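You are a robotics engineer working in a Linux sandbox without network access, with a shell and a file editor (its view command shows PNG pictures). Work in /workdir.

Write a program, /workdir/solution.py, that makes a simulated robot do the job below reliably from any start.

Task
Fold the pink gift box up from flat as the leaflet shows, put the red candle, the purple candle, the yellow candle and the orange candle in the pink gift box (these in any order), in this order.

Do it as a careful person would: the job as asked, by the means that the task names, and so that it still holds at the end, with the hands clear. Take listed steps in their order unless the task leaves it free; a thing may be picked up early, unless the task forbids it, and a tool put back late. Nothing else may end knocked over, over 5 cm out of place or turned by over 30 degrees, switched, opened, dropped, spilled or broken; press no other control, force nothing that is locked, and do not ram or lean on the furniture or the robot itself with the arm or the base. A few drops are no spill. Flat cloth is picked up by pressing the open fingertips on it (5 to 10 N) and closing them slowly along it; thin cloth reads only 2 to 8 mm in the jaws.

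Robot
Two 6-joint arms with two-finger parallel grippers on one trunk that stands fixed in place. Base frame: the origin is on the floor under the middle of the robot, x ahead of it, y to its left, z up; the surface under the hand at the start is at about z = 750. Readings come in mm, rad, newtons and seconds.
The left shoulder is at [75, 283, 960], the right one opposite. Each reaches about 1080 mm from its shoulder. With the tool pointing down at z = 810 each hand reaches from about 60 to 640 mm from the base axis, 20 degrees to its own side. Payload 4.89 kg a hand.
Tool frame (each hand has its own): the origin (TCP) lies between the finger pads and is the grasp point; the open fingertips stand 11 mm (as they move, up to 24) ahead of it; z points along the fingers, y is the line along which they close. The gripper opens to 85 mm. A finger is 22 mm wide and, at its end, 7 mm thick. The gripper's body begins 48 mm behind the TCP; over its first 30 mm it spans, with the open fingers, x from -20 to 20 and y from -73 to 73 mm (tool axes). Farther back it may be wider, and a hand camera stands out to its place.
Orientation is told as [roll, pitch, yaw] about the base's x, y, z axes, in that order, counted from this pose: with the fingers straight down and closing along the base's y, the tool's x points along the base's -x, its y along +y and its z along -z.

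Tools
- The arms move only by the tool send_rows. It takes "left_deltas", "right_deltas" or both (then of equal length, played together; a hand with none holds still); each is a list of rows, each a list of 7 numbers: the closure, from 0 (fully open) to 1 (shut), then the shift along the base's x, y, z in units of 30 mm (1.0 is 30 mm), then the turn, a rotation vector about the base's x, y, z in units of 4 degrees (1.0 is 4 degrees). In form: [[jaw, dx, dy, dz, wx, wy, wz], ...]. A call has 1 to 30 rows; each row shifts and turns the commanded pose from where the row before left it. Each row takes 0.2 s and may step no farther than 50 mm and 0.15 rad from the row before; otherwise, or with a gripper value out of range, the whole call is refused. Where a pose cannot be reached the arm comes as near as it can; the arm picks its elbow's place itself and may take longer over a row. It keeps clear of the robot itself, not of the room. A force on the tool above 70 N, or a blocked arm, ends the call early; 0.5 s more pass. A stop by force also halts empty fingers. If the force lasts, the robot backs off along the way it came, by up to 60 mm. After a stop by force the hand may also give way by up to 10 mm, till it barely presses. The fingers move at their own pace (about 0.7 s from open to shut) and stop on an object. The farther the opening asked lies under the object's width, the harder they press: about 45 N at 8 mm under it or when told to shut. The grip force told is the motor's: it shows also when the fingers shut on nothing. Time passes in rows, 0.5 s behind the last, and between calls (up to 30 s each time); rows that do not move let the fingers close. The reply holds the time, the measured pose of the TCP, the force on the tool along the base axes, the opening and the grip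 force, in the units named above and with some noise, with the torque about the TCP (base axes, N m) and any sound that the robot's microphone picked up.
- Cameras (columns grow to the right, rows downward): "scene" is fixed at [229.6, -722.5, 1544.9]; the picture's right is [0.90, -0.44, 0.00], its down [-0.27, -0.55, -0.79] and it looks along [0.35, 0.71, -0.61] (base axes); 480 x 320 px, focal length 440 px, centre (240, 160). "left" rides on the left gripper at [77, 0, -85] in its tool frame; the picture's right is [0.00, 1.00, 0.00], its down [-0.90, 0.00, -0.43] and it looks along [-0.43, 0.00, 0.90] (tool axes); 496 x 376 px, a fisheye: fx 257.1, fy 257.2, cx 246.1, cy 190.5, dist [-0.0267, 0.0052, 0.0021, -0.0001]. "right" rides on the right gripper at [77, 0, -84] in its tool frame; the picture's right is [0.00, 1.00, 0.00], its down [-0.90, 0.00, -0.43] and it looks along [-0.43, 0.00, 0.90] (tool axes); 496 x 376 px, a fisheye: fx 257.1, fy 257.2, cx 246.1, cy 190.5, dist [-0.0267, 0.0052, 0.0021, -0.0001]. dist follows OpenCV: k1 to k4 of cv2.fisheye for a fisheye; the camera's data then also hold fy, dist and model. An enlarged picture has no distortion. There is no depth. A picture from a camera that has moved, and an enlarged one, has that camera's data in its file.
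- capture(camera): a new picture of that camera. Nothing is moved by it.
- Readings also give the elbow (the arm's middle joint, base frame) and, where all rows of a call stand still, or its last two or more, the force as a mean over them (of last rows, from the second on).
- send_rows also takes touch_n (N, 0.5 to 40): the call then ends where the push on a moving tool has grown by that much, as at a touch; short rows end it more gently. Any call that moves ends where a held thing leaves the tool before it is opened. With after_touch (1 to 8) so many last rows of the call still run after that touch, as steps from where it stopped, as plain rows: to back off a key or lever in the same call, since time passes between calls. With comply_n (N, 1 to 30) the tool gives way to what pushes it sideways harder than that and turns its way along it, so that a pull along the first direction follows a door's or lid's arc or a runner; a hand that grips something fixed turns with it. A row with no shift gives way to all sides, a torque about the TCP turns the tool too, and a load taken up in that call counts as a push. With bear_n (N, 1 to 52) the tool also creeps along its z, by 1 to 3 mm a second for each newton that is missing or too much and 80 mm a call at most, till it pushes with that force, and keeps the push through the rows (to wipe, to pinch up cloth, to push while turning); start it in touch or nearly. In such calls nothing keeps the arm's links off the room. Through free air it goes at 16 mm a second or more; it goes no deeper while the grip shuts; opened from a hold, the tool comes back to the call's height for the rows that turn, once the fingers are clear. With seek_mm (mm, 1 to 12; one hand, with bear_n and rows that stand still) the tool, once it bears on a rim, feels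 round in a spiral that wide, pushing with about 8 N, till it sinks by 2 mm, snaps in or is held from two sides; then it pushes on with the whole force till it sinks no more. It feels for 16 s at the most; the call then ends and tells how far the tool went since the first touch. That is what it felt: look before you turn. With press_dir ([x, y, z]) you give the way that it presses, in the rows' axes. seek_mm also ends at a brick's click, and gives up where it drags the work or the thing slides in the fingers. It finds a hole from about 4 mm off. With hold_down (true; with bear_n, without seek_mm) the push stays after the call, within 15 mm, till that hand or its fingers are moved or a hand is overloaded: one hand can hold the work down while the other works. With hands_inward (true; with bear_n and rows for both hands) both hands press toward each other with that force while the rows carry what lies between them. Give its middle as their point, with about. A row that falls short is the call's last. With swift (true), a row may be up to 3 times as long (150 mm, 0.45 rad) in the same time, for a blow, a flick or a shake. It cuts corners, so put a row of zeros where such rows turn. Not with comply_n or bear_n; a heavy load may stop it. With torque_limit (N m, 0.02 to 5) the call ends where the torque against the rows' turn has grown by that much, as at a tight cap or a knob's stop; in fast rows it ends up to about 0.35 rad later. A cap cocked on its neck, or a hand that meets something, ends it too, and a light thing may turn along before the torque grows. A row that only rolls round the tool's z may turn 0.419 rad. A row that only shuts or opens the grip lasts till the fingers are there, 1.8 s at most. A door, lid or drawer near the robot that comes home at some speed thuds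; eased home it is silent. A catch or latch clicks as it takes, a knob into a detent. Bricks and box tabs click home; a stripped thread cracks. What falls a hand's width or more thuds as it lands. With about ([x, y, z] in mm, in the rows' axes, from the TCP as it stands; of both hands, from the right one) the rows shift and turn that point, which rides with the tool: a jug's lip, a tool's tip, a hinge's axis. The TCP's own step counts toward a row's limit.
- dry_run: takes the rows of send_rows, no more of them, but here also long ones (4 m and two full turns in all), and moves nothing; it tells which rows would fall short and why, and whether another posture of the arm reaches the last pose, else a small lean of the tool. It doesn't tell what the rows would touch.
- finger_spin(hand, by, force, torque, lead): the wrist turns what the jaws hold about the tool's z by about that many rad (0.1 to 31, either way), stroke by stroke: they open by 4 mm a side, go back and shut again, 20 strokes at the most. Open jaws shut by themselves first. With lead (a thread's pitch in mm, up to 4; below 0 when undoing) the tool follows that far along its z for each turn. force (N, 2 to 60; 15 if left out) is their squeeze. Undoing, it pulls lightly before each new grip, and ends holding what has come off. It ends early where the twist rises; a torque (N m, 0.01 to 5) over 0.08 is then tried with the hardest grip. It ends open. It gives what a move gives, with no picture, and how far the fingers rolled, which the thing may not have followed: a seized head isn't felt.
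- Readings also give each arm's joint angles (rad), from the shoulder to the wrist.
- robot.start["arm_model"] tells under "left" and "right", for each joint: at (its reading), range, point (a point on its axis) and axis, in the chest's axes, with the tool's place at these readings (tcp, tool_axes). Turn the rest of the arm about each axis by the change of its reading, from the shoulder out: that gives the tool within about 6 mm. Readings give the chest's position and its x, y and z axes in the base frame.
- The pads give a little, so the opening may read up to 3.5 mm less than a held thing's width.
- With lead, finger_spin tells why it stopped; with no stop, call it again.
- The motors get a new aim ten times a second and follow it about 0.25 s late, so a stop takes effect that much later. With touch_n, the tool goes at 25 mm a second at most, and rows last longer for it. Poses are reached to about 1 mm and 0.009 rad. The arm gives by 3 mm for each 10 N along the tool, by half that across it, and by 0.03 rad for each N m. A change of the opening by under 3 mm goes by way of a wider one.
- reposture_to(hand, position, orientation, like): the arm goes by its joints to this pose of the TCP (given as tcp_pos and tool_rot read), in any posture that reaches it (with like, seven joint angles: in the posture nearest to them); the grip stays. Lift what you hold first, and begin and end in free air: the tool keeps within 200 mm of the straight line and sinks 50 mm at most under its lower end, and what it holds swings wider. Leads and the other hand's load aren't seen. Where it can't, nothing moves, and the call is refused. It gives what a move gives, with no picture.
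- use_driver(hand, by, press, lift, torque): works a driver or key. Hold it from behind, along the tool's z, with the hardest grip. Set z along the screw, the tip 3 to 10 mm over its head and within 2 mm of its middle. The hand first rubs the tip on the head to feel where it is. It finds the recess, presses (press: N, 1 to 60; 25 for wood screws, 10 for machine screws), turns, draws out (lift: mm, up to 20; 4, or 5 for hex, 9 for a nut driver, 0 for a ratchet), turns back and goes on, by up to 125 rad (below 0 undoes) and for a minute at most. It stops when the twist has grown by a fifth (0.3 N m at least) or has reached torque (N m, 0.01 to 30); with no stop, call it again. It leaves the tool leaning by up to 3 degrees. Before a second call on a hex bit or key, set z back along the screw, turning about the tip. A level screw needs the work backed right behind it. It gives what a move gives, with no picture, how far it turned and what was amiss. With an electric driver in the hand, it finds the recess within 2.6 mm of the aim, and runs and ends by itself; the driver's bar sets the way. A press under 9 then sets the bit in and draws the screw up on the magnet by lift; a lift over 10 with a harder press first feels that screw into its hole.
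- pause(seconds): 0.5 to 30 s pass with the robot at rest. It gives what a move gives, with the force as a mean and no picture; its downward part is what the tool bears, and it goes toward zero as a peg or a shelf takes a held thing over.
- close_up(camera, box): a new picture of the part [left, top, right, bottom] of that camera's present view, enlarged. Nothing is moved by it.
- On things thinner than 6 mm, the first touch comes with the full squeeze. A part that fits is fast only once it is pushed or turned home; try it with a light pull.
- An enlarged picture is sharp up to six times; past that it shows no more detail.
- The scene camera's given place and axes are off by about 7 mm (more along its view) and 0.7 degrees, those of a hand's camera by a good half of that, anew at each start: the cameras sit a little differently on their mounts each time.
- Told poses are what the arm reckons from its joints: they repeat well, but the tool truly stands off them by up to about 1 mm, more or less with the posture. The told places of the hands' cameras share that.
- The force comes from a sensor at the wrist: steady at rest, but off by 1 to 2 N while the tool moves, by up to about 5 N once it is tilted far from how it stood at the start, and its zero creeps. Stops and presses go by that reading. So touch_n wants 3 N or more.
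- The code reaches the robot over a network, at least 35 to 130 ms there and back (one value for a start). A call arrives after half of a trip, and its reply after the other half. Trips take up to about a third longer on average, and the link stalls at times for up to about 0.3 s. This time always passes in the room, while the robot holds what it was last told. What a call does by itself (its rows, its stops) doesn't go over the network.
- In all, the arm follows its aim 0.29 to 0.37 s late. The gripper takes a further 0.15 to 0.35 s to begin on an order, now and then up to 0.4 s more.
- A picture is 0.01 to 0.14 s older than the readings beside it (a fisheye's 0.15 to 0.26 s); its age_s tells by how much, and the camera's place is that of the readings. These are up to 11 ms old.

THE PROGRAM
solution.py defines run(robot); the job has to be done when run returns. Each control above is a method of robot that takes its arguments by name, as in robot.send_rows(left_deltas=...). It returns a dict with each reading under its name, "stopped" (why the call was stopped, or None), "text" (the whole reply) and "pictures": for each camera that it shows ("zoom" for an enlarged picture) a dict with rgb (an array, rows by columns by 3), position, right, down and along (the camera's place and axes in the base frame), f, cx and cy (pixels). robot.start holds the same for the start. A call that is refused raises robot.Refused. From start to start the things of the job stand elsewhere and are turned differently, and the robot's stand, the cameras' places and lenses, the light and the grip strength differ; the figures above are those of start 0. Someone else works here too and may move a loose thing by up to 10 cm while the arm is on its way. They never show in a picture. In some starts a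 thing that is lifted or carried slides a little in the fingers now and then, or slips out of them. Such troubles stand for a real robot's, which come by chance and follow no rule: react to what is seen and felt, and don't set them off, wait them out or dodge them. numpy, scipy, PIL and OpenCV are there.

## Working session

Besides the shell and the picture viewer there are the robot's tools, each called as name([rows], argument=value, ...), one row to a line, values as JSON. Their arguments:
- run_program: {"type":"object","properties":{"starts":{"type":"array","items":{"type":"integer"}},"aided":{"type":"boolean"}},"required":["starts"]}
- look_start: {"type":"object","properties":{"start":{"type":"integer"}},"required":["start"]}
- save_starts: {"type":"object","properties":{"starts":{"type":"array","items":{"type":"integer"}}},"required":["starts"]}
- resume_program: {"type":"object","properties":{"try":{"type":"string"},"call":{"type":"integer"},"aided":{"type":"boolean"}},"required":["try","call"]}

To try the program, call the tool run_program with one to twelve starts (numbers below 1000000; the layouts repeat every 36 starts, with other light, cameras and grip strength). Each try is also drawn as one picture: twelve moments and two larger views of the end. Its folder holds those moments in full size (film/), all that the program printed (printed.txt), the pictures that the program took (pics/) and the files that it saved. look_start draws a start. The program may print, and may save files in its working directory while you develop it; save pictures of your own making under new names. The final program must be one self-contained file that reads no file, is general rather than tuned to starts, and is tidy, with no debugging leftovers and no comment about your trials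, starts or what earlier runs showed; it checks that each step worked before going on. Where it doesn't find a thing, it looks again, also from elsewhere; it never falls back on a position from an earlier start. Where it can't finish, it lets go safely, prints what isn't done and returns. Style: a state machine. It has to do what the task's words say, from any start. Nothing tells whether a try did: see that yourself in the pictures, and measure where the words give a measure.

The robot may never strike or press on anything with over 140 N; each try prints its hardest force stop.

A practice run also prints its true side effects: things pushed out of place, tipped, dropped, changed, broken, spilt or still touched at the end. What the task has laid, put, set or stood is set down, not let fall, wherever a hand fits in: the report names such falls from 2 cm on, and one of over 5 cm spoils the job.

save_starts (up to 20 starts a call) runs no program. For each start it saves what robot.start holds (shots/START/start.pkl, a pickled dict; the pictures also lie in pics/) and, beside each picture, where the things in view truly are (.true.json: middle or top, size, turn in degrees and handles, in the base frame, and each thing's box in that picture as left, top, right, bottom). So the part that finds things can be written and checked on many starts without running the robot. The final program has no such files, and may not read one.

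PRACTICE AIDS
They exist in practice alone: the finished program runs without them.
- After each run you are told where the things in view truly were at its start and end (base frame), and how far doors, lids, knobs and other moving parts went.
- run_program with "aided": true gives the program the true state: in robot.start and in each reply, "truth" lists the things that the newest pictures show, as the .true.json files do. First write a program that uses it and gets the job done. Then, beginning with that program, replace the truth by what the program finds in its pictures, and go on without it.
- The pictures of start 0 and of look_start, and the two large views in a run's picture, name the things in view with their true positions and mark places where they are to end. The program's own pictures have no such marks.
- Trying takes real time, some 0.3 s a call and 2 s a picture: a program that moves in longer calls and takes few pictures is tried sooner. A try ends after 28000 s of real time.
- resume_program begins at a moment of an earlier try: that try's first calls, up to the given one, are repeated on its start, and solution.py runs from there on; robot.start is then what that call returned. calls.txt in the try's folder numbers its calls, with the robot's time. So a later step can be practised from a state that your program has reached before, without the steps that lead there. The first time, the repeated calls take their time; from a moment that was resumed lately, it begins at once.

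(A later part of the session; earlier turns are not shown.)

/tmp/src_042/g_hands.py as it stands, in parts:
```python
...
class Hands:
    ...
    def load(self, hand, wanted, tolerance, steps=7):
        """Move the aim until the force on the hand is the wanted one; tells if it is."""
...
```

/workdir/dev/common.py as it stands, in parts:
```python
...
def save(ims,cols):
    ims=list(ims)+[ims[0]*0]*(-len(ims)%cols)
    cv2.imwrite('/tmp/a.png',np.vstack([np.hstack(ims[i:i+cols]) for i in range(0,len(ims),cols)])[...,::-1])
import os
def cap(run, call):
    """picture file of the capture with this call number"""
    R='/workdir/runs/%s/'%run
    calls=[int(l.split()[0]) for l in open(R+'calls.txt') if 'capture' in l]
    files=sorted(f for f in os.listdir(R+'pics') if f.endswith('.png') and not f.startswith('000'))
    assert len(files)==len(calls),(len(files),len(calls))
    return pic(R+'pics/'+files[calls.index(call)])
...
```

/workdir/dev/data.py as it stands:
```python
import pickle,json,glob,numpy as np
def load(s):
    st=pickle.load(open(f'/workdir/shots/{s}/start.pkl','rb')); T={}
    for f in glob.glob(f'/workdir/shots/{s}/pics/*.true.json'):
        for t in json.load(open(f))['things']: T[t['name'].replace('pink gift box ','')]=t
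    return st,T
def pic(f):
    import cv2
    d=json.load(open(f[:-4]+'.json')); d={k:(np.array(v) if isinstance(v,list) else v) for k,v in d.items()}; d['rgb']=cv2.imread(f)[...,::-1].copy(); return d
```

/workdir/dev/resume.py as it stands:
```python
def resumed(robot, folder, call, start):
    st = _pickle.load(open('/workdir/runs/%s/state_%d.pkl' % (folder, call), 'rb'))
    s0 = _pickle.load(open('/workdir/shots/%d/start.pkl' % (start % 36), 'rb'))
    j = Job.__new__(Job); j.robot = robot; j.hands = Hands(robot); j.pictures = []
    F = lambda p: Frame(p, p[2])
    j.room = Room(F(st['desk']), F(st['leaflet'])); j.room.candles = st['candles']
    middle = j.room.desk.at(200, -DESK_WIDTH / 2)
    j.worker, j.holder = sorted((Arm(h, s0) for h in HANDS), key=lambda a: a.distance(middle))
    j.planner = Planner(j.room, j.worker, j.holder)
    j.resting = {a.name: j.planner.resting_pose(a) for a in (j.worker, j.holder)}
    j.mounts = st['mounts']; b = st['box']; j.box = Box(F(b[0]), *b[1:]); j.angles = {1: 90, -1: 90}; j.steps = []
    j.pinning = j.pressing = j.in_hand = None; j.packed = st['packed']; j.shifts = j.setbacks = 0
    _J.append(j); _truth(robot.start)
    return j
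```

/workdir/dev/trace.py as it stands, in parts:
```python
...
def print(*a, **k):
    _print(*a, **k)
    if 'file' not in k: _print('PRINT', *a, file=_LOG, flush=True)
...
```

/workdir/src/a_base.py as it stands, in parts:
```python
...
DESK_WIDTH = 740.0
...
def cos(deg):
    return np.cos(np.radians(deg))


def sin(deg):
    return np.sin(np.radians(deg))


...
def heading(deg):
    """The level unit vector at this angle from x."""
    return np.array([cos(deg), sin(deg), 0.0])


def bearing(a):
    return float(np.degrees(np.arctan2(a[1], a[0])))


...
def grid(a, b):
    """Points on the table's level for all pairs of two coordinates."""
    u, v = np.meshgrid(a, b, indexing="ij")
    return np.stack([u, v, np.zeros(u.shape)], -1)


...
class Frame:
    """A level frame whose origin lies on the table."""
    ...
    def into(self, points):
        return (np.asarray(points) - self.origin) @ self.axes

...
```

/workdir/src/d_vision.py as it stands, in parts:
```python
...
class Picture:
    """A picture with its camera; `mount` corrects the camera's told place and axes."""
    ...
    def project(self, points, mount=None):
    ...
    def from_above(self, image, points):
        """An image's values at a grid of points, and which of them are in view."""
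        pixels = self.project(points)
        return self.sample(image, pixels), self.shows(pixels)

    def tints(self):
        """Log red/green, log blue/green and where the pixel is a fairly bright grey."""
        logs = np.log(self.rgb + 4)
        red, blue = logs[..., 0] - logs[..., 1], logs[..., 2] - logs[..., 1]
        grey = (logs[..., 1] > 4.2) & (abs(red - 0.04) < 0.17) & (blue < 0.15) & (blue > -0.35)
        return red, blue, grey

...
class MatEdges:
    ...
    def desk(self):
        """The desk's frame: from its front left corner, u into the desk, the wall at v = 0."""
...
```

```bash
cd /workdir; python - <<'E'
import pickle
d=pickle.load(open('dev/desks.pkl','rb')); print(type(d), list(d.items())[:2] if isinstance(d,dict) else d[:2])
d=pickle.load(open('dev/rooms.pkl','rb')); print(type(d), list(d.items())[:2] if isinstance(d,dict) else d[:2])
E
cat dev/mock.py; cat dev/smoke.py
```

```text
<class 'dict'> [(0, (np.float64(450.00000000000006), np.float64(575.0), 0.0)), (1, (np.float64(788.4240610230006), np.float64(10.606601717798242), -45.0))]
<class 'dict'> [(0, (array([450., 575., 750.]), 0.0, array([912.02696077, 261.12450498, 750.        ]), -2.0)), (1, (array([788.42406102,  10.60660172, 750.        ]), -45.0, array([ 851.41643856, -590.43561391,  750.        ]), -50.0))]
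"""Kinematic stand-in for the robot: shakes out logic and planning errors on all layouts."""
exec(open('/workdir/dev/common.py').read())
import traceback
D=pickle.load(open('/workdir/dev/rooms.pkl','rb'))
class Mock:
    class Refused(Exception): pass
    def __init__(s,n):
        s.start,T=load(n); s.desk=Frame(*D[n][:2]); s.leaf=Frame(*D[n][2:]); bt=T['pink gift box']
        s.box=Box(Frame(bt['centre'],bt['yaw']),frozenset(),frozenset(),frozenset())
        s.candles={c:np.array([*T[c+' candle']['centre'][:2],TABLE]) for c in CANDLES}
        s.p={h:np.array(s.start[h+'_tcp_pos'],float) for h in HANDS}; s.R={h:Rotation.from_euler('xyz',s.start[h+'_tool_rot']).as_matrix()@np.diag([-1,1,-1.]) for h in HANDS}
        s.w=dict.fromkeys(HANDS,85.); s.held={}; s.t=0; s.calls=0; s.pics=0; s.arms={h:Arm(h,s.start) for h in HANDS}; s.room=Room(s.desk,s.leaf); s.worst={}; s.states=[]
    def pose(s,h): return Pose(s.p[h],bearing(s.R[h][:,0]),-np.degrees(np.arcsin(s.R[h][2,0])),s.w[h])
    def reply(s,stop=None):
        r=dict(clock=s.t,stopped=stop,text='',heard='click',pictures={})
        for h in HANDS: r.update({h+'_tcp_pos':s.p[h].copy(),h+'_tool_rot':Rotation.from_matrix(s.R[h]@np.diag([-1,1,-1.])).as_euler('xyz'),h+'_gripper_width':s.w[h],h+'_ft_force':[0,0,0]})
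        return r
    def note(s,k,v):
        if v<s.worst.get(k,(1e9,))[0]: s.worst[k]=(round(float(v)),s.states[-1])
    def send_rows(s,touch_n=None,**k):
        (key,rows),=k.items(); h=key.split('_')[0]; assert 1<=len(rows)<=30; s.calls+=1; s.t+=.65; poses=[]; stop=None
        for r in rows:
            r=np.array(r); assert 0<=r[0]<=1 and norm(r[1:4])*30<=50 and norm(r[4:])*4<=8.59,r
            s.p[h]=s.p[h]+r[1:4]*30; s.R[h]=rotation(r[4:]*4)@s.R[h]; w=85*(1-r[0]); s.t+=max(.2,norm(r[1:4])*30/25 if touch_n else 0)
            g=s.p[h]+9.5*s.R[h][:,2]-24*Z
            if w<40 and h not in s.held and s.w[h]>50:
                for c,f in s.candles.items():
                    if norm(g-f)<12: s.held[h]=(c,f-g)
            if h in s.held:
                if w>50: del s.held[h]
                else: w=47.5; s.candles[s.held[h][0]]=g+s.held[h][1]
            s.w[h]=max(w,2.); poses.append(s.pose(h))
            if touch_n and h in s.held and s.candles[s.held[h][0]][2]<TABLE: stop='touch'; break
        o='left' if h=='right' else 'right'; sh=s.arms[h].shape(poses)
        s.note('arms',shape_gap(sh,s.arms[o].shape([s.pose(o)])).min()); s.note('room',(s.room.furniture_gap(sh.centres)-sh.radii).min()); s.note('reach',sh.reachable.min())
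        for c,f in s.candles.items():
            if c!=s.held.get(h,[0])[0] and s.w[h]<45: s.note('candle',(candle_gap(sh.centres,f)-sh.radii).min())
        return s.reply(stop)
    def pause(s,seconds): s.t+=seconds; return s.reply()
    def capture(s,camera):
        s.pics+=1; d=dict(s.start['pictures'][camera])
        if camera!='scene':
            R=s.R[camera]; d.update(position=s.p[camera]+R@[77,0,-85],right=R[:,1],down=R@[-cos(25.5),0,-sin(25.5)],along=R@[-sin(25.5),0,cos(25.5)])
        P=Picture(d); im=np.zeros_like(d['rgb']); im[:]=(175,160,140)
        def poly(c,col,n=30):
            q=P.project(edge_points(np.array(c,float),np.arange(n)/n)).clip(-3000,3000); cv2.fillPoly(im,[(q*8).astype('i4')],col,cv2.LINE_AA,3)
        F,L=s.desk,s.leaf; poly([F.at(0,0),F.at(700,0),F.at(700,-740),F.at(0,-740)],(140,140,143))
        poly([L.at(0,210),L.at(148,210,257),L.at(148,-210,257),L.at(0,-210)],(215,200,180))
        for c,_ in s.box.panels(): poly(s.box.frame.out(c),(230,172,182),8)
        for c,col in zip(CANDLES,((150,45,50),(110,70,135),(180,135,38),(170,92,47))):
            q=P.project(np.array([s.candles[c]+24*heading(a)+z*Z for a in range(0,360,20) for z in (1,33)])); cv2.fillPoly(im,[cv2.convexHull((q*8).astype('i4'))],col,cv2.LINE_AA,3)
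        if camera!='scene':
            for sg in (1,-1):
                w=s.w[camera]/2; z=finger_length(2*w); c=np.array([(11,sg*w,z),(11,sg*(w+13),z),(11,sg*(w+13),-14),(18,sg*65,-64),(20,sg*max(w-22,0),-50),(11,sg*w,-14)]); poly(s.p[camera]+c@s.R[camera].T,(20,20,20),5)
            im[345:]=20
        d['rgb']=im; s.last=im; r=s.reply(); r['pictures']={camera:d}; return r
Hands.load=lambda *a,**k:True
_lab=Job.look_at_box
def lab(self,*g,**k):
    m=self.robot; m.box=g[0].placed(g[0].frame.moved(*np.random.randn(3)*(2,2,1)) if m.states[-2] in('drag','slide') else m.box.frame if abs(wrap(m.box.frame.yaw-g[0].frame.yaw))<90 else m.box.frame.moved(dyaw=180)); return _lab(self,*g,**k)
Job.look_at_box=lab
def wr(name):
    fn=getattr(Job,name)
    def w(self): self.robot.states.append(name); return fn(self)
    w.__name__=name; setattr(Job,name,w)
for n_ in 'survey look search decide clear slide drag pin fold_wall fold_ears fold_flap pack recover finish'.split(): wr(n_)
if __name__=='__main__':
  for n in map(int,sys.argv[1:]):
    m=Mock(n); t=time.time(); np.random.seed(n)
    try: run(m)
    except Exception: traceback.print_exc()
    ab=dict(search='S',clear='C',slide='L',drag='D',pin='p',fold_wall='w',fold_ears='e',fold_flap='f',pack='k',recover='R')
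    print(n,''.join(ab.get(x,'') for x in m.states),'t%.0f calls %d pics %d real %.0f'%(m.t,m.calls,m.pics,time.time()-t),' '.join('%s %d@%s'%(k,*v) for k,v in m.worst.items() if v[0]<(1 if k=='reach' else 15)),flush=True)
"""Runs the traced build on the mock, with a truth list, to catch slips in the tracing."""
import os; os.makedirs('/tmp/smoke',exist_ok=True); os.chdir('/tmp/smoke')
exec(open('/workdir/dev/mock.py').read().replace("if __name__=='__main__':","if 0:"))
exec(open('/workdir/dev/trace.py').read())
n=int(sys.argv[1]); m=Mock(n); T=load(n)[1]; _cap=m.capture
def cap(camera):
    r=_cap(camera); return dict(pictures=r['pictures'],truth=list(T.values()),text='')
m.capture=cap; run(m)
```

```bash
cd /workdir; cat > /tmp/c1.py <<'E'
exec(open('/workdir/dev/common.py').read())
import os
D=pickle.load(open('/workdir/dev/rooms.pkl','rb'))
S=sorted(int(x) for x in os.listdir('/workdir/shots'))
out=[]
for s in S:
    st,T=load(s); desk=Frame(*D[s%36][:2])
    bt=T.get('pink gift box')
    for cam,d in st['pictures'].items():
        P=Picture(d); red,blue,grey=P.tints(); g=P.rgb[...,1]
        mat=desk.out(grid(np.arange(20,300,5),np.arange(30-DESK_WIDTH,-30,5)))
        v,seen=P.from_above(np.dstack([red,blue,g,P.rgb[...,0],P.rgb[...,2]]),mat)
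        if bt is None: continue
        loc=abs(Frame(bt['centre'],bt['yaw']).into(mat))
        free=((loc[...,0]>230)|(loc[...,1]>135))&seen&(v[...,2]>60)
        pk=(loc[...,0]<90)&(loc[...,1]<100)&seen&(v[...,2]>60)
        m=np.median(v[free],0) if free.sum()>300 else np.full(5,np.nan)
        p=np.median(v[pk],0) if pk.sum()>200 else np.full(5,np.nan)
        br=g>60
        allm=(np.median(red[br]),np.median(blue[br]))
        raw=d['rgb'].astype(float)
        if cam!='scene':
            gr=raw[345:372,200:290].reshape(-1,3).mean(0)
        else: gr=np.full(3,np.nan)
        out.append((s,cam,*m,*p,*allm,*gr))
pickle.dump(out,open('/tmp/c1.pkl','wb'))
import matplotlib; matplotlib.use('Agg'); import matplotlib.pyplot as plt
f,a=plt.subplots(2,3,figsize=(16,10)); a=a.ravel()
for cam,c in (('scene','r'),('left','g'),('right','b')):
    A=np.array([o[2:] for o in out if o[1]==cam])
    a[0].plot(A[:,0],A[:,1],c+'.'); a[1].plot(A[:,5]-A[:,0],A[:,6]-A[:,1],c+'.'); a[2].plot(A[:,10]-A[:,0],A[:,11]-A[:,1],c+'.')
    a[3].plot(np.log(A[:,12]/A[:,13])-A[:,0],np.log(A[:,14]/A[:,13])-A[:,1],c+'.'); a[4].plot(A[:,2],A[:,8],c+'.'); a[5].plot(A[:,10],A[:,11],c+'.')
for x,t in zip(a,('mat','pink-mat','median-mat','gripper-mat','mat green, pink red','median')): x.set_title(t); x.grid()
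plt.tight_layout(); plt.savefig('/tmp/a.png',dpi=80)
E
OMP_NUM_THREADS=1 python /tmp/c1.py
```

```text
Traceback (most recent call last):
  File "/tmp/c1.py", line 27, in <module>
    import matplotlib; matplotlib.use('Agg'); import matplotlib.pyplot as plt
    ^^^^^^^^^^^^^^^^^
ModuleNotFoundError: No module named 'matplotlib'
```

View /tmp/a.png

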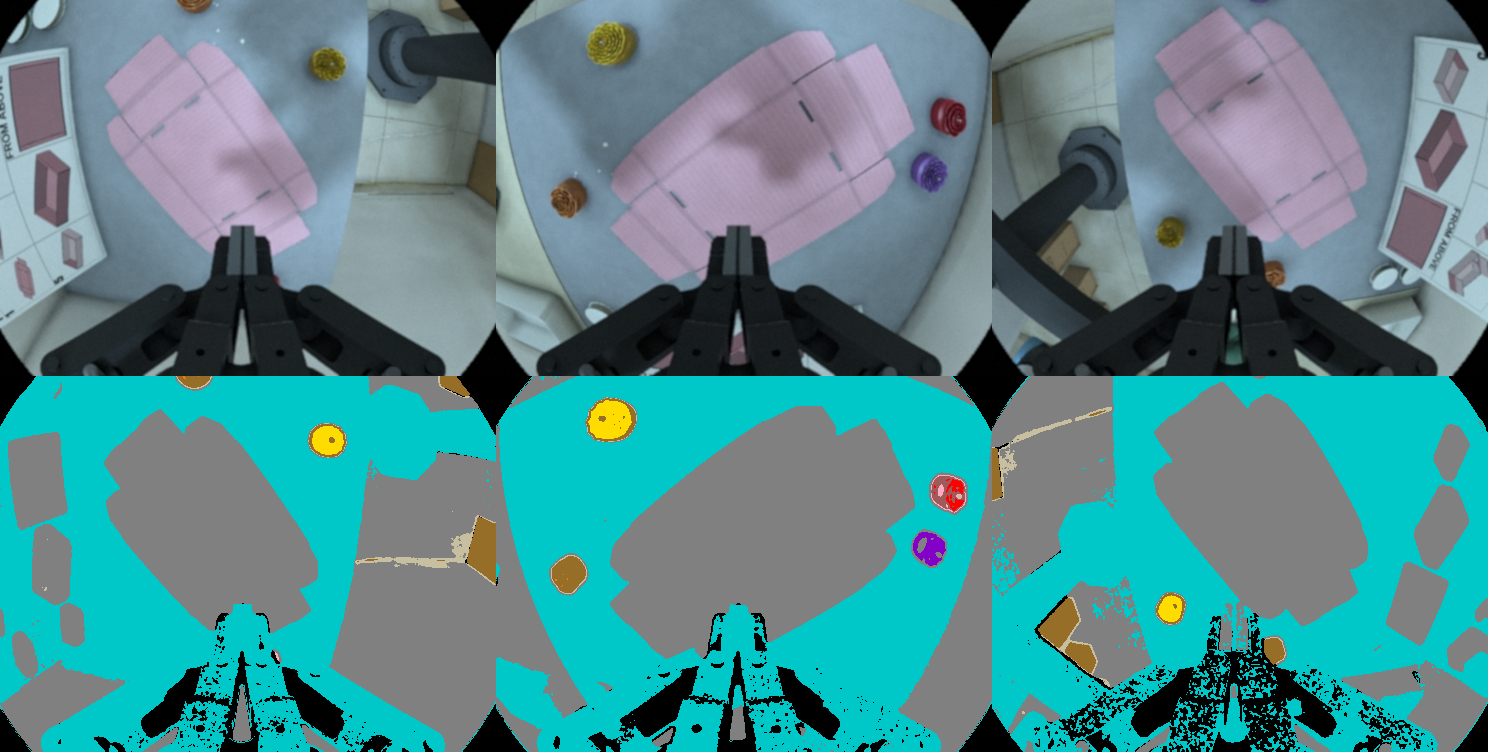

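```bash
cd /workdir; cat >> dev/common.py <<'E'
def scatter(series,title,xr,yr,size=360):
    im=np.full((size,size,3),255,np.uint8)
    X_=lambda x:int((x-xr[0])/(xr[1]-xr[0])*size); Y_=lambda y:int(size-(y-yr[0])/(yr[1]-yr[0])*size)
    for k,r in enumerate((xr,yr)):
        st=10**np.floor(np.log10((r[1]-r[0])/3))
        if (r[1]-r[0])/st>14: st*=5
        for t in np.arange(np.ceil(r[0]/st)*st,r[1],st):
            if k==0: cv2.line(im,(X_(t),0),(X_(t),size),(220,220,220)); cv2.putText(im,'%g'%round(t,3),(X_(t),size-3),0,.3,(0,0,0))
            else: cv2.line(im,(0,Y_(t)),(size,Y_(t)),(220,220,220)); cv2.putText(im,'%g'%round(t,3),(0,Y_(t)),0,.3,(0,0,0))
    for (x,y),c in zip(series,((220,0,0),(0,150,0),(0,0,220),(0,0,0))):
        for a,b in zip(x,y):
            if np.isfinite(a+b): cv2.circle(im,(X_(a),Y_(b)),2,c,-1)
    cv2.putText(im,title,(30,12),0,.45,(0,0,0)); cv2.rectangle(im,(0,0),(size-1,size-1),(0,0,0)); return im
E
cat > /tmp/c2.py <<'E'
exec(open('/workdir/dev/common.py').read())
out=pickle.load(open('/tmp/c1.pkl','rb'))
As=[np.array([o[2:] for o in out if o[1]==cam]) for cam in ('scene','left','right')]
r=(-.4,.4)
save([scatter([(A[:,0],A[:,1]) for A in As],'mat',r,r),scatter([(A[:,5]-A[:,0],A[:,6]-A[:,1]) for A in As],'pink-mat',(-.1,.5),(-.3,.3)),
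scatter([(A[:,10]-A[:,0],A[:,11]-A[:,1]) for A in As],'median-mat',r,r),scatter([(np.log(A[:,12]/A[:,13])-A[:,0],np.log(A[:,14]/A[:,13])-A[:,1]) for A in As],'gripper-mat',r,r),
scatter([(A[:,2],A[:,8]) for A in As],'mat green, pink red',(0,260),(0,260)),scatter([(A[:,10],A[:,11]) for A in As],'median',r,r)],3)
E
python /tmp/c2.py
```

```text
(no output)
```

View /tmp/a.png

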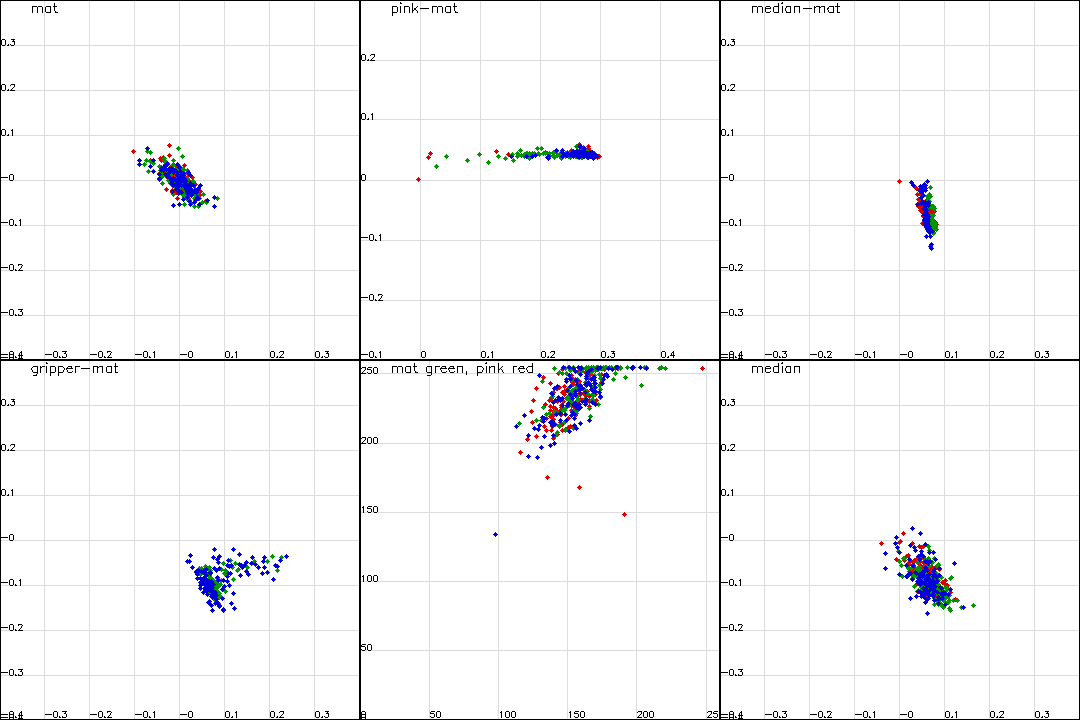

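```bash
cd /workdir; cat > /tmp/c3.py <<'E'
exec(open('/workdir/dev/common.py').read())
D=pickle.load(open('/workdir/dev/rooms.pkl','rb'))
runs=sorted(r for r in os.listdir('/workdir/runs') if r[:3] in('058','069'))
ser=[]
for r in runs:
    s=int(r.split('start')[1]); desk=Frame(*D[s%36][:2]); row=[]
    fs=sorted(glob.glob('/workdir/runs/%s/pics/*.png'%r))
    for f in fs:
        if 'scene' in f: continue
        P=Picture(pic(f)); red,blue,grey=P.tints(); g=P.rgb[...,1]
        mat=desk.out(grid(np.arange(20,420,6),np.arange(30-DESK_WIDTH,-30,6)))
        v,seen=P.from_above(np.dstack([red,blue,g]),mat); v=v[seen]
        if len(v)<200: continue
        v=v[v[:,2]>0.55*np.percentile(v[:,2],75)]
        v=v[v[:,0]<np.percentile(v[:,0],30)]
        row.append((os.path.basename(f)[:5],*np.median(v,0)))
    A=np.array([x[1:] for x in row]); ser.append(A)
    print(r,len(A),'red %.2f..%.2f blue %.2f..%.2f green %d..%d'%(A[:,0].min(),A[:,0].max(),A[:,1].min(),A[:,1].max(),A[:,2].min(),A[:,2].max()), ' '.join('%s:%d'%(x[0][4],100*x[1]) for x in row[:14]))
E
OMP_NUM_THREADS=1 python /tmp/c3.py
```

```text
058_start100 46 red -0.03..0.00 blue -0.01..0.02 green 120..208 l:-2 r:0 l:-2 l:-3 l:-2 l:-2 l:-2 l:-2 l:-2 l:-2 l:-2 l:-2 l:-2 l:-2
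058_start101 40 red -0.02..0.03 blue -0.03..0.03 green 128..177 l:2 r:-1 r:-1 r:-1 r:-1 r:-1 r:-1 r:-1 r:-1 r:-1 r:-1 r:-1 r:-1 r:-1
058_start102 41 red 0.00..0.01 blue -0.01..0.01 green 126..196 l:1 r:0 r:0 r:0 r:0 r:0 r:0 r:0 r:0 r:0 r:0 r:0 r:0 r:0
058_start103 39 red 0.01..0.03 blue -0.04..-0.01 green 110..187 l:2 r:0 l:2 l:2 l:2 l:2 l:2 l:2 l:2 l:2 l:2 l:2 l:2 l:2
058_start104 39 red -0.02..-0.01 blue -0.01..0.02 green 126..192 l:-1 r:-1 r:-1 r:-1 r:-1 r:-1 r:-1 r:-1 r:-1 r:-1 r:-1 r:-1 r:-1 r:-1
058_start105 45 red -0.00..0.02 blue -0.01..0.00 green 134..191 l:1 r:0 r:0 r:0 r:0 r:0 r:0 r:0 r:0 r:0 r:0 r:0 r:0 r:0
058_start106 45 red -0.03..-0.01 blue 0.00..0.02 green 114..180 l:-2 r:-1 l:-1 l:-2 l:-2 l:-2 l:-2 l:-2 l:-2 l:-2 r:-1 l:-1 l:-2 l:-2
058_start107 39 red -0.01..0.02 blue -0.01..0.01 green 116..196 l:1 r:0 l:1 l:1 l:1 l:1 l:1 l:1 l:1 l:1 l:1 l:1 l:1 l:1
058_start108 43 red -0.03..0.02 blue -0.05..-0.01 green 132..180 l:-2 r:1 l:-2 l:-2 l:-2 l:-1 l:-1 l:-2 l:-2 l:-2 l:-2 l:-1 l:-2 l:-2
058_start109 42 red -0.08..0.05 blue -0.01..0.06 green 125..194 l:-7 r:4 r:4 r:4 r:4 r:4 r:4 r:4 r:4 r:4 r:4 r:4 r:4 r:4
058_start110 20 red 0.00..0.03 blue -0.04..-0.01 green 121..211 l:0 r:2 r:2 r:2 r:2 r:3 r:3 r:2 r:2 r:2 r:2 r:2 r:2 r:2
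058_start111 26 red 0.00..0.01 blue -0.04..-0.03 green 142..180 l:1 r:0 l:1 l:0 l:1 l:1 l:0 l:0 l:1 l:0 l:0 l:0 l:0 l:0
069_start112 40 red -0.00..0.01 blue -0.03..-0.02 green 140..216 l:0 r:0 r:0 r:0 r:0 r:0 r:0 r:0 r:0 r:0 r:0 r:0 r:0 r:0
069_start113 42 red -0.02..0.00 blue -0.02..-0.00 green 121..177 l:0 r:-1 l:0 l:0 l:0 l:0 l:0 l:0 l:0 l:0 l:0 l:0 l:0 l:0
069_start114 47 red -0.01..0.02 blue -0.03..-0.00 green 106..190 l:0 r:0 l:0 l:0 l:0 l:1 l:1 l:0 l:1 l:1 l:0 l:0 l:0 l:0
069_start115 39 red -0.03..-0.01 blue -0.02..0.01 green 118..183 l:0 r:-3 r:-3 r:-3 r:-3 r:-3 r:-3 r:-3 r:-3 r:-3 r:-3 r:-3 r:-2 r:-3
069_start116 45 red -0.01..0.01 blue -0.03..-0.00 green 110..173 l:0 r:0 r:0 r:0 r:0 r:0 r:0 r:0 r:0 r:0 r:0 r:0 r:0 r:0
069_start117 39 red -0.01..0.01 blue -0.01..0.01 green 112..178 l:0 r:0 l:0 l:0 l:0 l:0 l:0 l:0 l:0 l:0 l:0 l:0 l:0 l:0
069_start118 50 red 0.01..0.03 blue -0.04..-0.02 green 148..234 l:1 r:2 l:1 l:1 l:1 l:1 l:1 l:1 l:1 l:1 l:1 l:1 l:1 l:1
069_start119 39 red -0.03..-0.01 blue -0.01..0.01 green 124..175 l:-1 r:-2 r:-2 r:-2 r:-2 r:-3 r:-3 r:-2 r:-2 r:-2 r:-2 r:-2 r:-2 r:-2
069_start120 47 red -0.21..0.01 blue 0.01..0.12 green 131..187 l:1 r:-20 r:-20 r:-20 r:-20 r:-20 r:-20 r:-20 r:-20 r:-20 r:-20 r:-20 r:-20 r:-20
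069_start121 37 red -0.00..0.01 blue -0.01..0.01 green 120..188 l:0 r:0 r:0 r:0 r:0 r:0 r:0 r:0 r:0 r:0 r:0 r:0 r:0 r:0
069_start122 44 red -0.03..0.02 blue -0.03..0.02 green 112..170 l:2 r:-2 r:-1 r:-2 r:-1 r:-2 r:-2 r:-2 r:-2 r:-2 r:-2 r:-2 r:-2 r:-2
069_start123 37 red 0.02..0.03 blue -0.02..0.00 green 115..181 l:2 r:2 l:2 l:2 l:2 l:2 l:2 l:2 l:2 l:2 l:2 l:2 l:2 l:2
```

View /workdir/runs/069_start118/film.png

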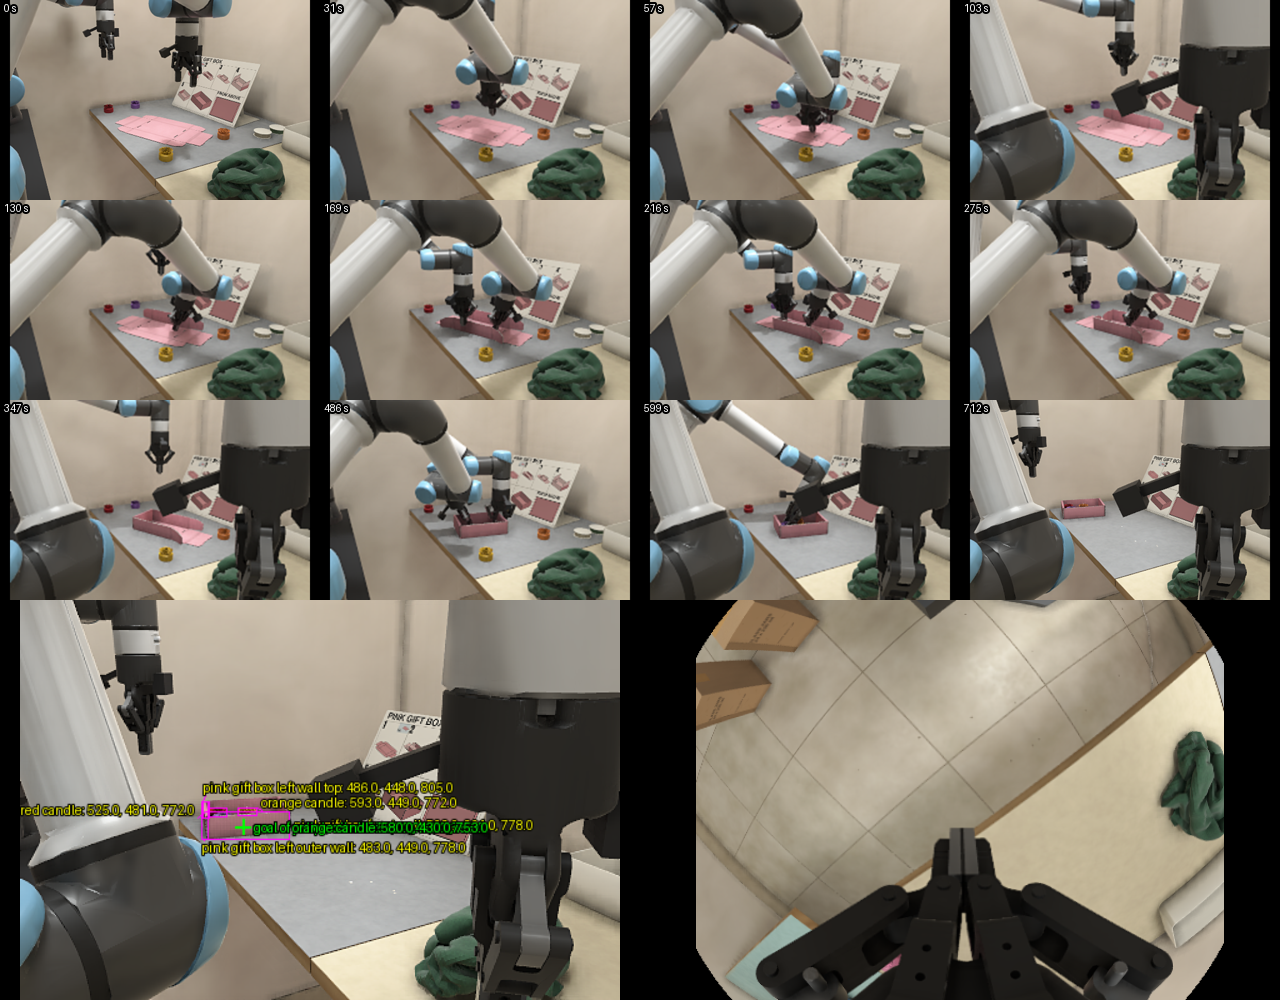

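```bash
cd /workdir; ls runs/069_start118/pics/*.png | xargs -n1 basename | tr '\n' ' '; grep -n capture runs/069_start118/calls.txt | awk '{printf "%s@%s ", $1,$2}'; echo; tail -90 runs/069_start118/calls.txt | tr '\n' ';'
```

```text
000_left.png 000_right.png 000_scene.png 004_left.png 007_left.png 009_left.png 021_left.png 046_left.png 050_left.png 061_left.png 084_left.png 088_left.png 098_left.png 128_left.png 156_left.png 160_left.png 162_left.png 171_left.png 180_left.png 195_left.png 221_left.png 225_left.png 227_left.png 230_left.png 235_left.png 242_left.png 244_left.png 247_left.png 252_left.png 259_left.png 261_left.png 264_left.png 269_left.png 276_left.png 278_left.png 281_left.png 286_left.png 295_left.png 297_left.png 301_left.png 305_left.png 309_left.png 314_left.png 318_left.png 322_left.png 326_left.png 330_left.png 334_left.png 338_left.png 343_left.png 347_left.png 3:3@10.4 5:5@14.4 7:7@18.2 15:15@43.0 33:33@95.0 36:36@105.2 44:44@127.1 62:62@171.4 65:65@182.3 73:73@204.1 99:99@265.6 123:123@338.3 126:126@350.2 128:128@355.8 136:136@371.5 144:144@392.6 157:157@433.7 181:181@503.5 184:184@513.4 186:186@518.7 189:189@522.2 194:194@532.8 200:200@543.6 202:202@548.4 205:205@551.9 210:210@562.4 216:216@573.9 218:218@579.0 221:221@582.4 226:226@593.7 232:232@604.8 234:234@610.4 237:237@613.7 242:242@625.0 250:250@640.7 252:252@648.5 256:256@653.5 260:260@658.3 264:264@663.1 268:268@668.0 272:272@672.9 276:276@677.7 280:280@682.3 284:284@687.1 288:288@691.8 292:292@696.6 296:296@701.4 300:300@706.2 
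214 571.3 s send_rows;215 573.9 s send_rows;216 573.9 s capture;217 578.9 s send_rows;218 579.0 s capture;219 580.2 s send_rows;220 582.3 s send_rows;221 582.4 s capture;222 583.7 s send_rows;223 586.3 s send_rows;224 588.2 s send_rows;225 593.7 s send_rows;226 593.7 s capture;227 597.3 s send_rows;228 599.4 s send_rows;229 600.7 s send_rows;230 602.2 s send_rows;231 604.7 s send_rows;232 604.8 s capture;233 610.3 s send_rows;234 610.4 s capture;235 611.5 s send_rows;236 613.6 s send_rows;237 613.7 s capture;238 614.9 s send_rows;239 617.6 s send_rows;240 619.5 s send_rows;241 625.0 s send_rows;242 625.0 s capture;243 628.3 s send_rows;244 631.4 s send_rows;245 633.4 s send_rows;246 634.7 s send_rows;247 636.4 s send_rows;248 637.3 s send_rows;249 640.6 s send_rows;250 640.7 s capture;251 648.5 s send_rows;252 648.5 s capture;253 650.9 s send_rows;254 651.8 s send_rows;255 653.5 s send_rows;256 653.5 s capture;257 655.6 s send_rows;258 656.5 s send_rows;259 658.2 s send_rows;260 658.3 s capture;261 660.4 s send_rows;262 661.3 s send_rows;263 663.1 s send_rows;264 663.1 s capture;265 665.2 s send_rows;266 666.1 s send_rows;267 667.9 s send_rows;268 668.0 s capture;269 670.0 s send_rows;270 671.0 s send_rows;271 672.7 s send_rows;272 672.9 s capture;273 675.0 s send_rows;274 675.9 s send_rows;275 677.7 s send_rows;276 677.7 s capture;277 679.6 s send_rows;278 680.5 s send_rows;279 682.2 s send_rows;280 682.3 s capture;281 684.4 s send_rows;282 685.3 s send_rows;283 687.0 s send_rows;284 687.1 s capture;285 689.1 s send_rows;286 690.0 s send_rows;287 691.8 s send_rows;288 691.8 s capture;289 693.9 s send_rows;290 694.8 s send_rows;291 696.5 s send_rows;292 696.6 s capture;293 698.7 s send_rows;294 699.6 s send_rows;295 701.4 s send_rows;296 701.4 s capture;297 703.5 s send_rows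;298 704.4 s send_rows;299 706.1 s send_rows;300 706.2 s capture;301 708.2 s send_rows;302 709.1 s send_rows;303 712.0 s send_rows;
```

```bash
cd /workdir; cat > /tmp/d118.py <<'E'
exec(open('/workdir/dev/common.py').read())
r='069_start118'
ims=[]
for c in (226,232,234,237,242,250):
    d=cap(r,c); ims.append(d['rgb']); print(c,d['position'],bearing(d['right']))
save(ims,3)
E
python /tmp/d118.py; cat src/e_paths.py | head -60; sed -n 1,123p src/b_arm.py
```

```text
226 [565.  167.2 965.8] 77.17846354800746
232 [ 609.3  157.6 1088.3] 76.76833766956484
234 [470.2 383.7 897.4] 151.74115036477886
237 [471.9 384.8 854.2] 151.71282593845478
242 [582.  162.5 888.2] 76.76702616931628
250 [ 631.1  121.2 1087.5] 166.8615138265637
# ------------------------------------------------------------------ the worker's strokes

HALF_FINGER, FINGER_DEPTH = 11.0, 13.0
HOVER = 80.0
STIFFNESS = 3.1


def beside(hinge, x, z, camera):
    """Shut fingers whose narrow side is at (x, z) from a crease, facing it."""
    return fingertips(hinge.at(x + HALF_FINGER, 0, z), camera)


def wall_upright(hinge, camera):
    """From under a long wall's raised edge, push the wall upright."""
    poses = [beside(hinge, 56, 1.5, camera)]
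    for angle in (*range(14, 30, 4), *range(32, 60, 6), *range(62, 91, 7)):
        edge = WALL - np.interp(angle, (30, 60), (3.5, 0))
        below = np.interp(angle, (45, 90), (12, 18)) - CARD / 2
        poses.append(beside(hinge, edge * cos(angle) + CARD / 2 * sin(angle),
                            edge * sin(angle) - below, camera))
    return poses


def wall_over(hinge, camera, angles, off=CARD / 2):
    """Follow a long wall's outside while it bends in past upright."""
    return [beside(hinge, 40 * cos(a) + off * sin(a),
                   CARD / 2 + 40 * sin(a) - off * cos(a) - np.interp(a, (90, 130), (3, 0.5)), camera)
            for a in angles]


def ear_sweep(box, end, side, camera, angles):
    """Follow an ear's outside as it swings in; at 0 it is in line with its wall."""
    poses = []
    for a in angles:
        off = CARD / 2 + HALF_FINGER * abs(cos(a)) + FINGER_DEPTH * abs(sin(a))
        u, v = EAR_U + 42 * cos(a) + off * sin(a), HALF_V - 42 * sin(a) + off * cos(a)
        poses.append(fingertips(box.frame.at(end * u, side * v, np.interp(a, (5, 50), (7, 30))), camera))
    return poses


def wall_nudge(box, end, side, camera):
    """Come up to a long wall that its ear has pulled outward."""
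    hinge = box.wall_hinge(side, 60 * end)
    return [beside(hinge, x, z, camera) for x, z in ((19, HOVER), (19, 35), (1, 35))]


def flap_upright(hinge, camera):
    """From under the flap's raised edge, curl it and then swing it up without slipping on it."""
    curl = [(56.4 + 53 * cos(a), 53 * sin(a) - 12) for a in range(16, 57, 5)]
    rise = [(98.4 * cos(a), 98.4 * sin(a) - 14) for a in range(32, 65, 4)]
    over = [(86 * cos(a), 86 * sin(a)) for a in range(64, 105, 4)]
    return [beside(hinge, x, z, camera) for x, z in [(116, 3)] + curl + rise + over]


def astride(hinge, x, z, opening, camera):
    """Fingers across a crease, with the inner finger's pad at (x, z) from it."""
    return fingertips(hinge.at(x + opening / 2, 0, z), camera, opening)


def flap_regrip(hinge, camera, twist):
# ------------------------------------------------------------------ the arms

def finger_length(opening):
    """How far the fingertips stand ahead of the TCP at this opening."""
    return np.sqrt(57.5 ** 2 - (opening / 2 - 5.65) ** 2) - 33.0


def tool_axes(camera, lean):
    """Fingers down, the camera at this bearing, the hand leaning toward the camera."""
    c, s, cl, sl = np.broadcast_arrays(cos(camera), sin(camera), cos(lean), sin(lean))
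    rows = ((cl * c, s, -sl * c), (cl * s, -c, -sl * s), (-sl, 0 * c, -cl))
    return np.stack([np.stack(row, -1) for row in rows], -2)


def along_fingers(camera, lean):
    return -sin(lean) * heading(camera) - cos(lean) * Z


class Pose(namedtuple("Pose", "tcp camera lean opening")):
    """A hand's TCP, its camera's bearing, its lean toward the camera and its opening."""

    @property
    def axes(self):
        return tool_axes(self.camera, self.lean)

    @property
    def tip(self):
        return self.tcp + along_fingers(self.camera, self.lean) * finger_length(self.opening)

    def shifted(self, shift):
        return self._replace(tcp=self.tcp + shift)

    def opened(self, opening):
        return self._replace(opening=opening)

    def at_height(self, height):
        """This pose with the fingertips at least so high over the table."""
        return self.shifted(Z * max(0.0, TABLE + height - self.tip[2]))


def fingertips(point, camera, opening=0.0, lean=0.0):
    """The pose that puts the middle between the fingertips at a point."""
    return Pose(point - along_fingers(camera, lean) * finger_length(opening), camera, lean, opening)


def swing(start, end):
    """Poses at even steps from one to another; the camera turns by the bearings' difference."""
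    shift, turn, lean = end.tcp - start.tcp, end.camera - start.camera, end.lean - start.lean
    count = int(max(norm(shift) / 38, np.hypot(turn, lean) / 7.9)) + 1
    return [Pose(start.tcp + s * shift, start.camera + s * turn, start.lean + s * lean, end.opening)
            for s in np.arange(1, count + 1) / count]


Shape = namedtuple("Shape", "centres radii reachable")


def shape_gap(a, b):
    """The clearance between every pose of one shape and every pose of another."""
    p, q = a.centres.reshape(-1, 3), b.centres.reshape(-1, 3)
    squares = (p ** 2).sum(1)[:, None] + (q ** 2).sum(1) - 2 * p @ q.T
    distance = np.sqrt(np.maximum(squares, 0)).reshape(a.centres.shape[:2] + b.centres.shape[:2])
    return ((distance - b.radii).min(3) - a.radii[:, None]).min(1)


class Arm:
    """Where an arm's links are for given poses of its hand, as spheres."""

    UPPER, FORE, SIDE, WRIST, TOOL = 425.0, 392.0, 134.0, 100.0, 242.0
    # On the hand: x, y when shut, y when open, z from the TCP, radius.
    FINGER = ((4, 6, 48.5, 10, 7), (-4, 6, 48.5, 10, 7), (0, 4, 46.5, -8, 11), (0, 15, 57, -28, 14),
              (0, 29, 58, -46, 17), (0, 46, 59, -67, 19), (0, 15, 19, -66, 21))
    BODY = ((0, 0, 0, -95, 30), (0, 0, 0, -125, 40), (0, 0, 0, -160, 42), (0, 0, 0, -200, 42),
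            (-41, 0, 0, -112, 19), (55, 0, 0, -110, 11), (82, 0, 0, -101, 23))

    def __init__(self, name, start):
        self.name = name
        self.base = np.add(start["chest position"], start["arm_model"][name]["point"][0])
        self.inward = 1.0 if name == "right" else -1.0
        finger = np.array(self.FINGER, float)
        self.hand = np.vstack([finger, finger * (1, -1, -1, 1, 1), self.BODY])

    def distance(self, point):
        return norm((point - self.base)[..., :2])

    def home(self, point):
        """The bearing from a point to this arm's base."""
        return bearing(self.base - point)

    def shape(self, poses):
        tcp, camera, lean, opening = map(np.array, zip(*poses))
        axes, opening = tool_axes(camera, lean), opening[:, None] / 85
        x, z = axes[:, :, 0], axes[:, :, 2]
        wrist3 = tcp - self.TOOL * z
        out = wrist3 - self.base
        radius = np.maximum(norm(out[:, :2]), self.SIDE + 1)
        pan = np.arctan2(out[:, 1], out[:, 0]) - self.inward * np.arcsin(self.SIDE / radius)
        ahead = np.column_stack([np.cos(pan), np.sin(pan), 0 * pan])
        inner = self.inward * np.cross(Z, ahead)
        link = self.inward * np.cross(z, inner)
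        link /= norm(link)[:, None]
        wrist2 = wrist3 - self.WRIST * link
        wrist1 = wrist2 - 127 * inner
        far, high = ((wrist1 - self.base) * ahead).sum(1), wrist1[:, 2] - self.base[2]
        span = np.hypot(far, high)
        bend = (self.UPPER ** 2 + span ** 2 - self.FORE ** 2) / (2 * self.UPPER * span)
        lift = (np.arctan2(high, far) + np.arccos(np.clip(bend, -1, 1)))[:, None]
        elbow = self.base + 7 * inner + self.UPPER * (np.cos(lift) * ahead + np.sin(lift) * Z)
        # The last joint cannot turn the camera straight away from the arm.
        reachable = ((span < self.UPPER + self.FORE - 12) & (span > 170) & (far > 110)
                     & ((link * x).sum(1) < cos(12)))
        shoulder = self.base + 138 * inner
        links = [(wrist3 - 12 * z, 44), (wrist2 + 20 * link, 44), (wrist2 - 18 * link, 44),
                 (wrist1 + 45 * inner, 44), (wrist1 - 28 * inner, 46)]
        links += [(wrist1 + s * (elbow - wrist1), 46) for s in np.arange(1, 7) / 7]
        links += [(elbow, 62), (elbow + 70 * inner, 62), (elbow + 145 * inner, 66)]
        links += [(shoulder + s * (elbow + 131 * inner - shoulder), 58) for s in np.arange(5) / 5]
        hx, shut, wide, hz, radii = self.hand.T
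        local = np.stack(np.broadcast_arrays(hx, shut + (wide - shut) * opening, hz), -1)
        centres = np.concatenate([tcp[:, None] + local @ axes.transpose(0, 2, 1),
                                  np.stack([c for c, _ in links], 1)], 1)
        return Shape(centres, np.concatenate([radii, [r for _, r in links]]), reachable)
```

View /tmp/a.png

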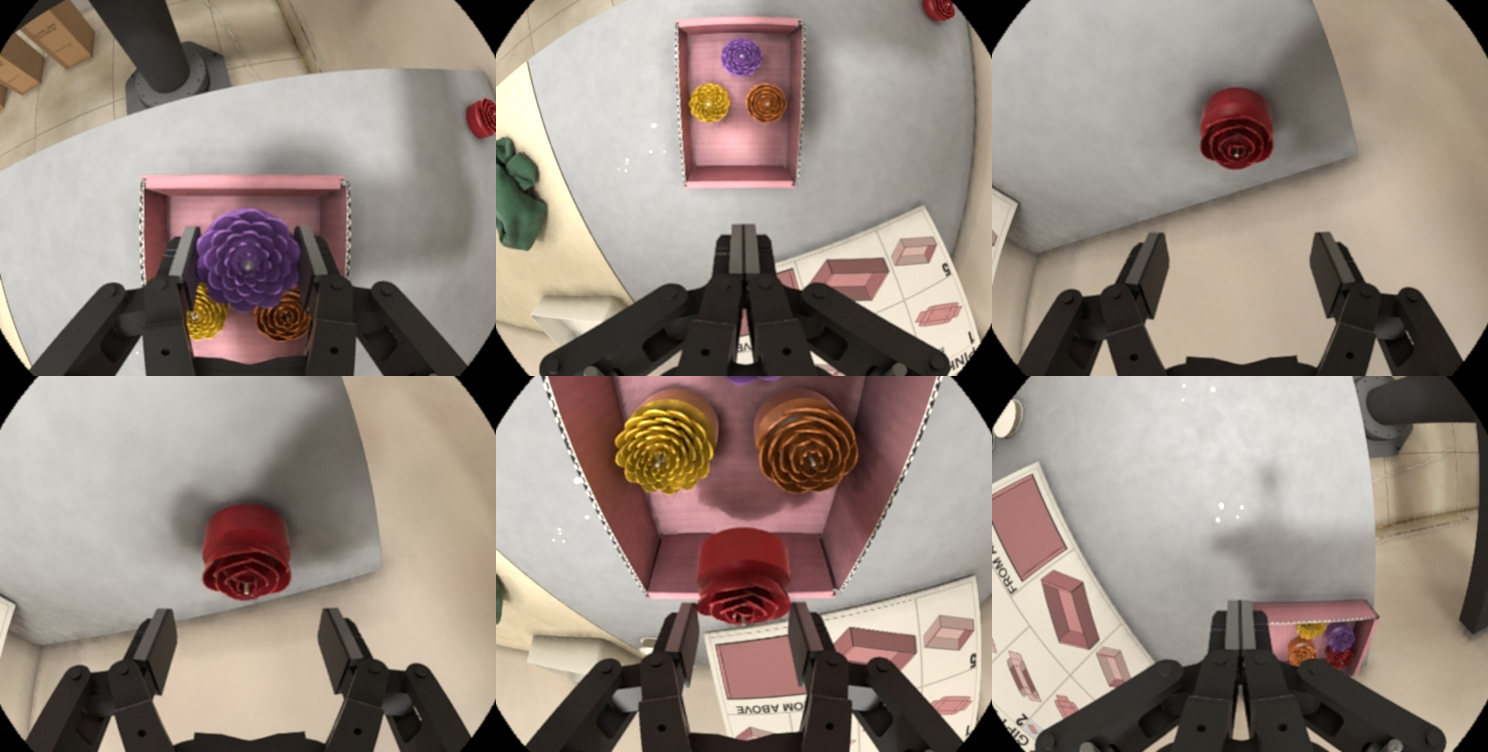

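```bash
cd /workdir; sed -n 60,88p src/e_paths.py; cat > /tmp/d118.py <<'E'
exec(open('/workdir/dev/common.py').read())
r='069_start118'
ims=[]
for c in (237,242):
    d=cap(r,c); P=Picture(d); im=d['rgb'].copy()
    y=d['right']; z=-sin(25.5)*0+0; 
    # tool axes from the camera
    A=np.column_stack([d['right'],d['down'],d['along']]); C=np.column_stack([(0,1,0),(-cos(25.5),0,-sin(25.5)),(-sin(25.5),0,cos(25.5))]); Rm=A@C.T
    tcp=d['position']-Rm@[77,0,-85]; print('tcp',tcp,'lean',-np.degrees(np.arcsin(Rm[2,0])),'cam',bearing(Rm[:,0]))
    foot=tcp+9.5*Rm[:,2]-24*Z
    def ring(foot,col):
        for z in (0,33):
            q=P.project(np.array([foot+24*heading(a)+z*Z for a in range(0,360,10)])); cv2.polylines(im,[(q*8).astype('i4')],True,col,1,cv2.LINE_AA,3)
    if c==242:
        ring(foot,(0,255,0)); ring(foot-20*Z,(0,0,255)); print(foot)
    else: ring(np.array([525,483,750.]),(0,255,0))
    ims.append(cv2.resize(im,None,fx=1.5,fy=1.5))
save(ims,2)
E
python /tmp/d118.py
```

```text
def flap_regrip(hinge, camera, twist):
    """Back away from the standing flap, turn the hand by a quarter and open it."""
    back = [beside(hinge, x, z, camera) for x, z in ((0, 85), (25, 83), (50, 78), (78, 72))]
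    return back + swing(back[-1], astride(hinge, 89, 70, 0, camera + twist))


def flap_over(hinge, camera):
    """Roll the inner wall over the ears and down; the fingertip slides on it only once it is steep."""
    way = ((76, 70, 46), (56, 72, 46), (40, 77, 46), (24, 82, 46), (8, 86, 46), (-8, 87, 46),
           (-18, 85, 46), (-27, 77, 46), (-33, 66, 46), (-36, 56, 46), (-36, 46, 42), (-34, 39, 38.5),
           (-31, 33, 35), (-27, 27, 31.5), (-27, 18, 31.5), (-27.5, 6, 31.5))
    return [astride(hinge, *step, camera) for step in way]


def wall_grip(box, side, camera, opening=0.0):
    """Fingers on both sides of a long wall; `camera` counts from the box's u."""
    return fingertips(box.frame.at(0, side * (HALF_V + 1), 32), box.frame.yaw + camera, opening)


def pin_pose(point, camera, lean):
    """Shut fingers that lean and touch the card at a point."""
    return fingertips(point + (CARD + HALF_FINGER * sin(lean)) * Z, camera, lean=lean)


def candle_grip(foot, camera, lean, opening):
    """The pads about the middle of a candle whose foot is at this point."""
    return Pose(foot + 24 * Z - 9.5 * along_fingers(camera, lean), camera, lean, opening)


tcp [523.6 481.  819.1] lean 29.986946725612142 cam -118.32678344681048
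tcp [688.3 137.6 853. ] lean 29.954800594836666 cam 166.68775377766048
[692.9 136.5 820.8]
```

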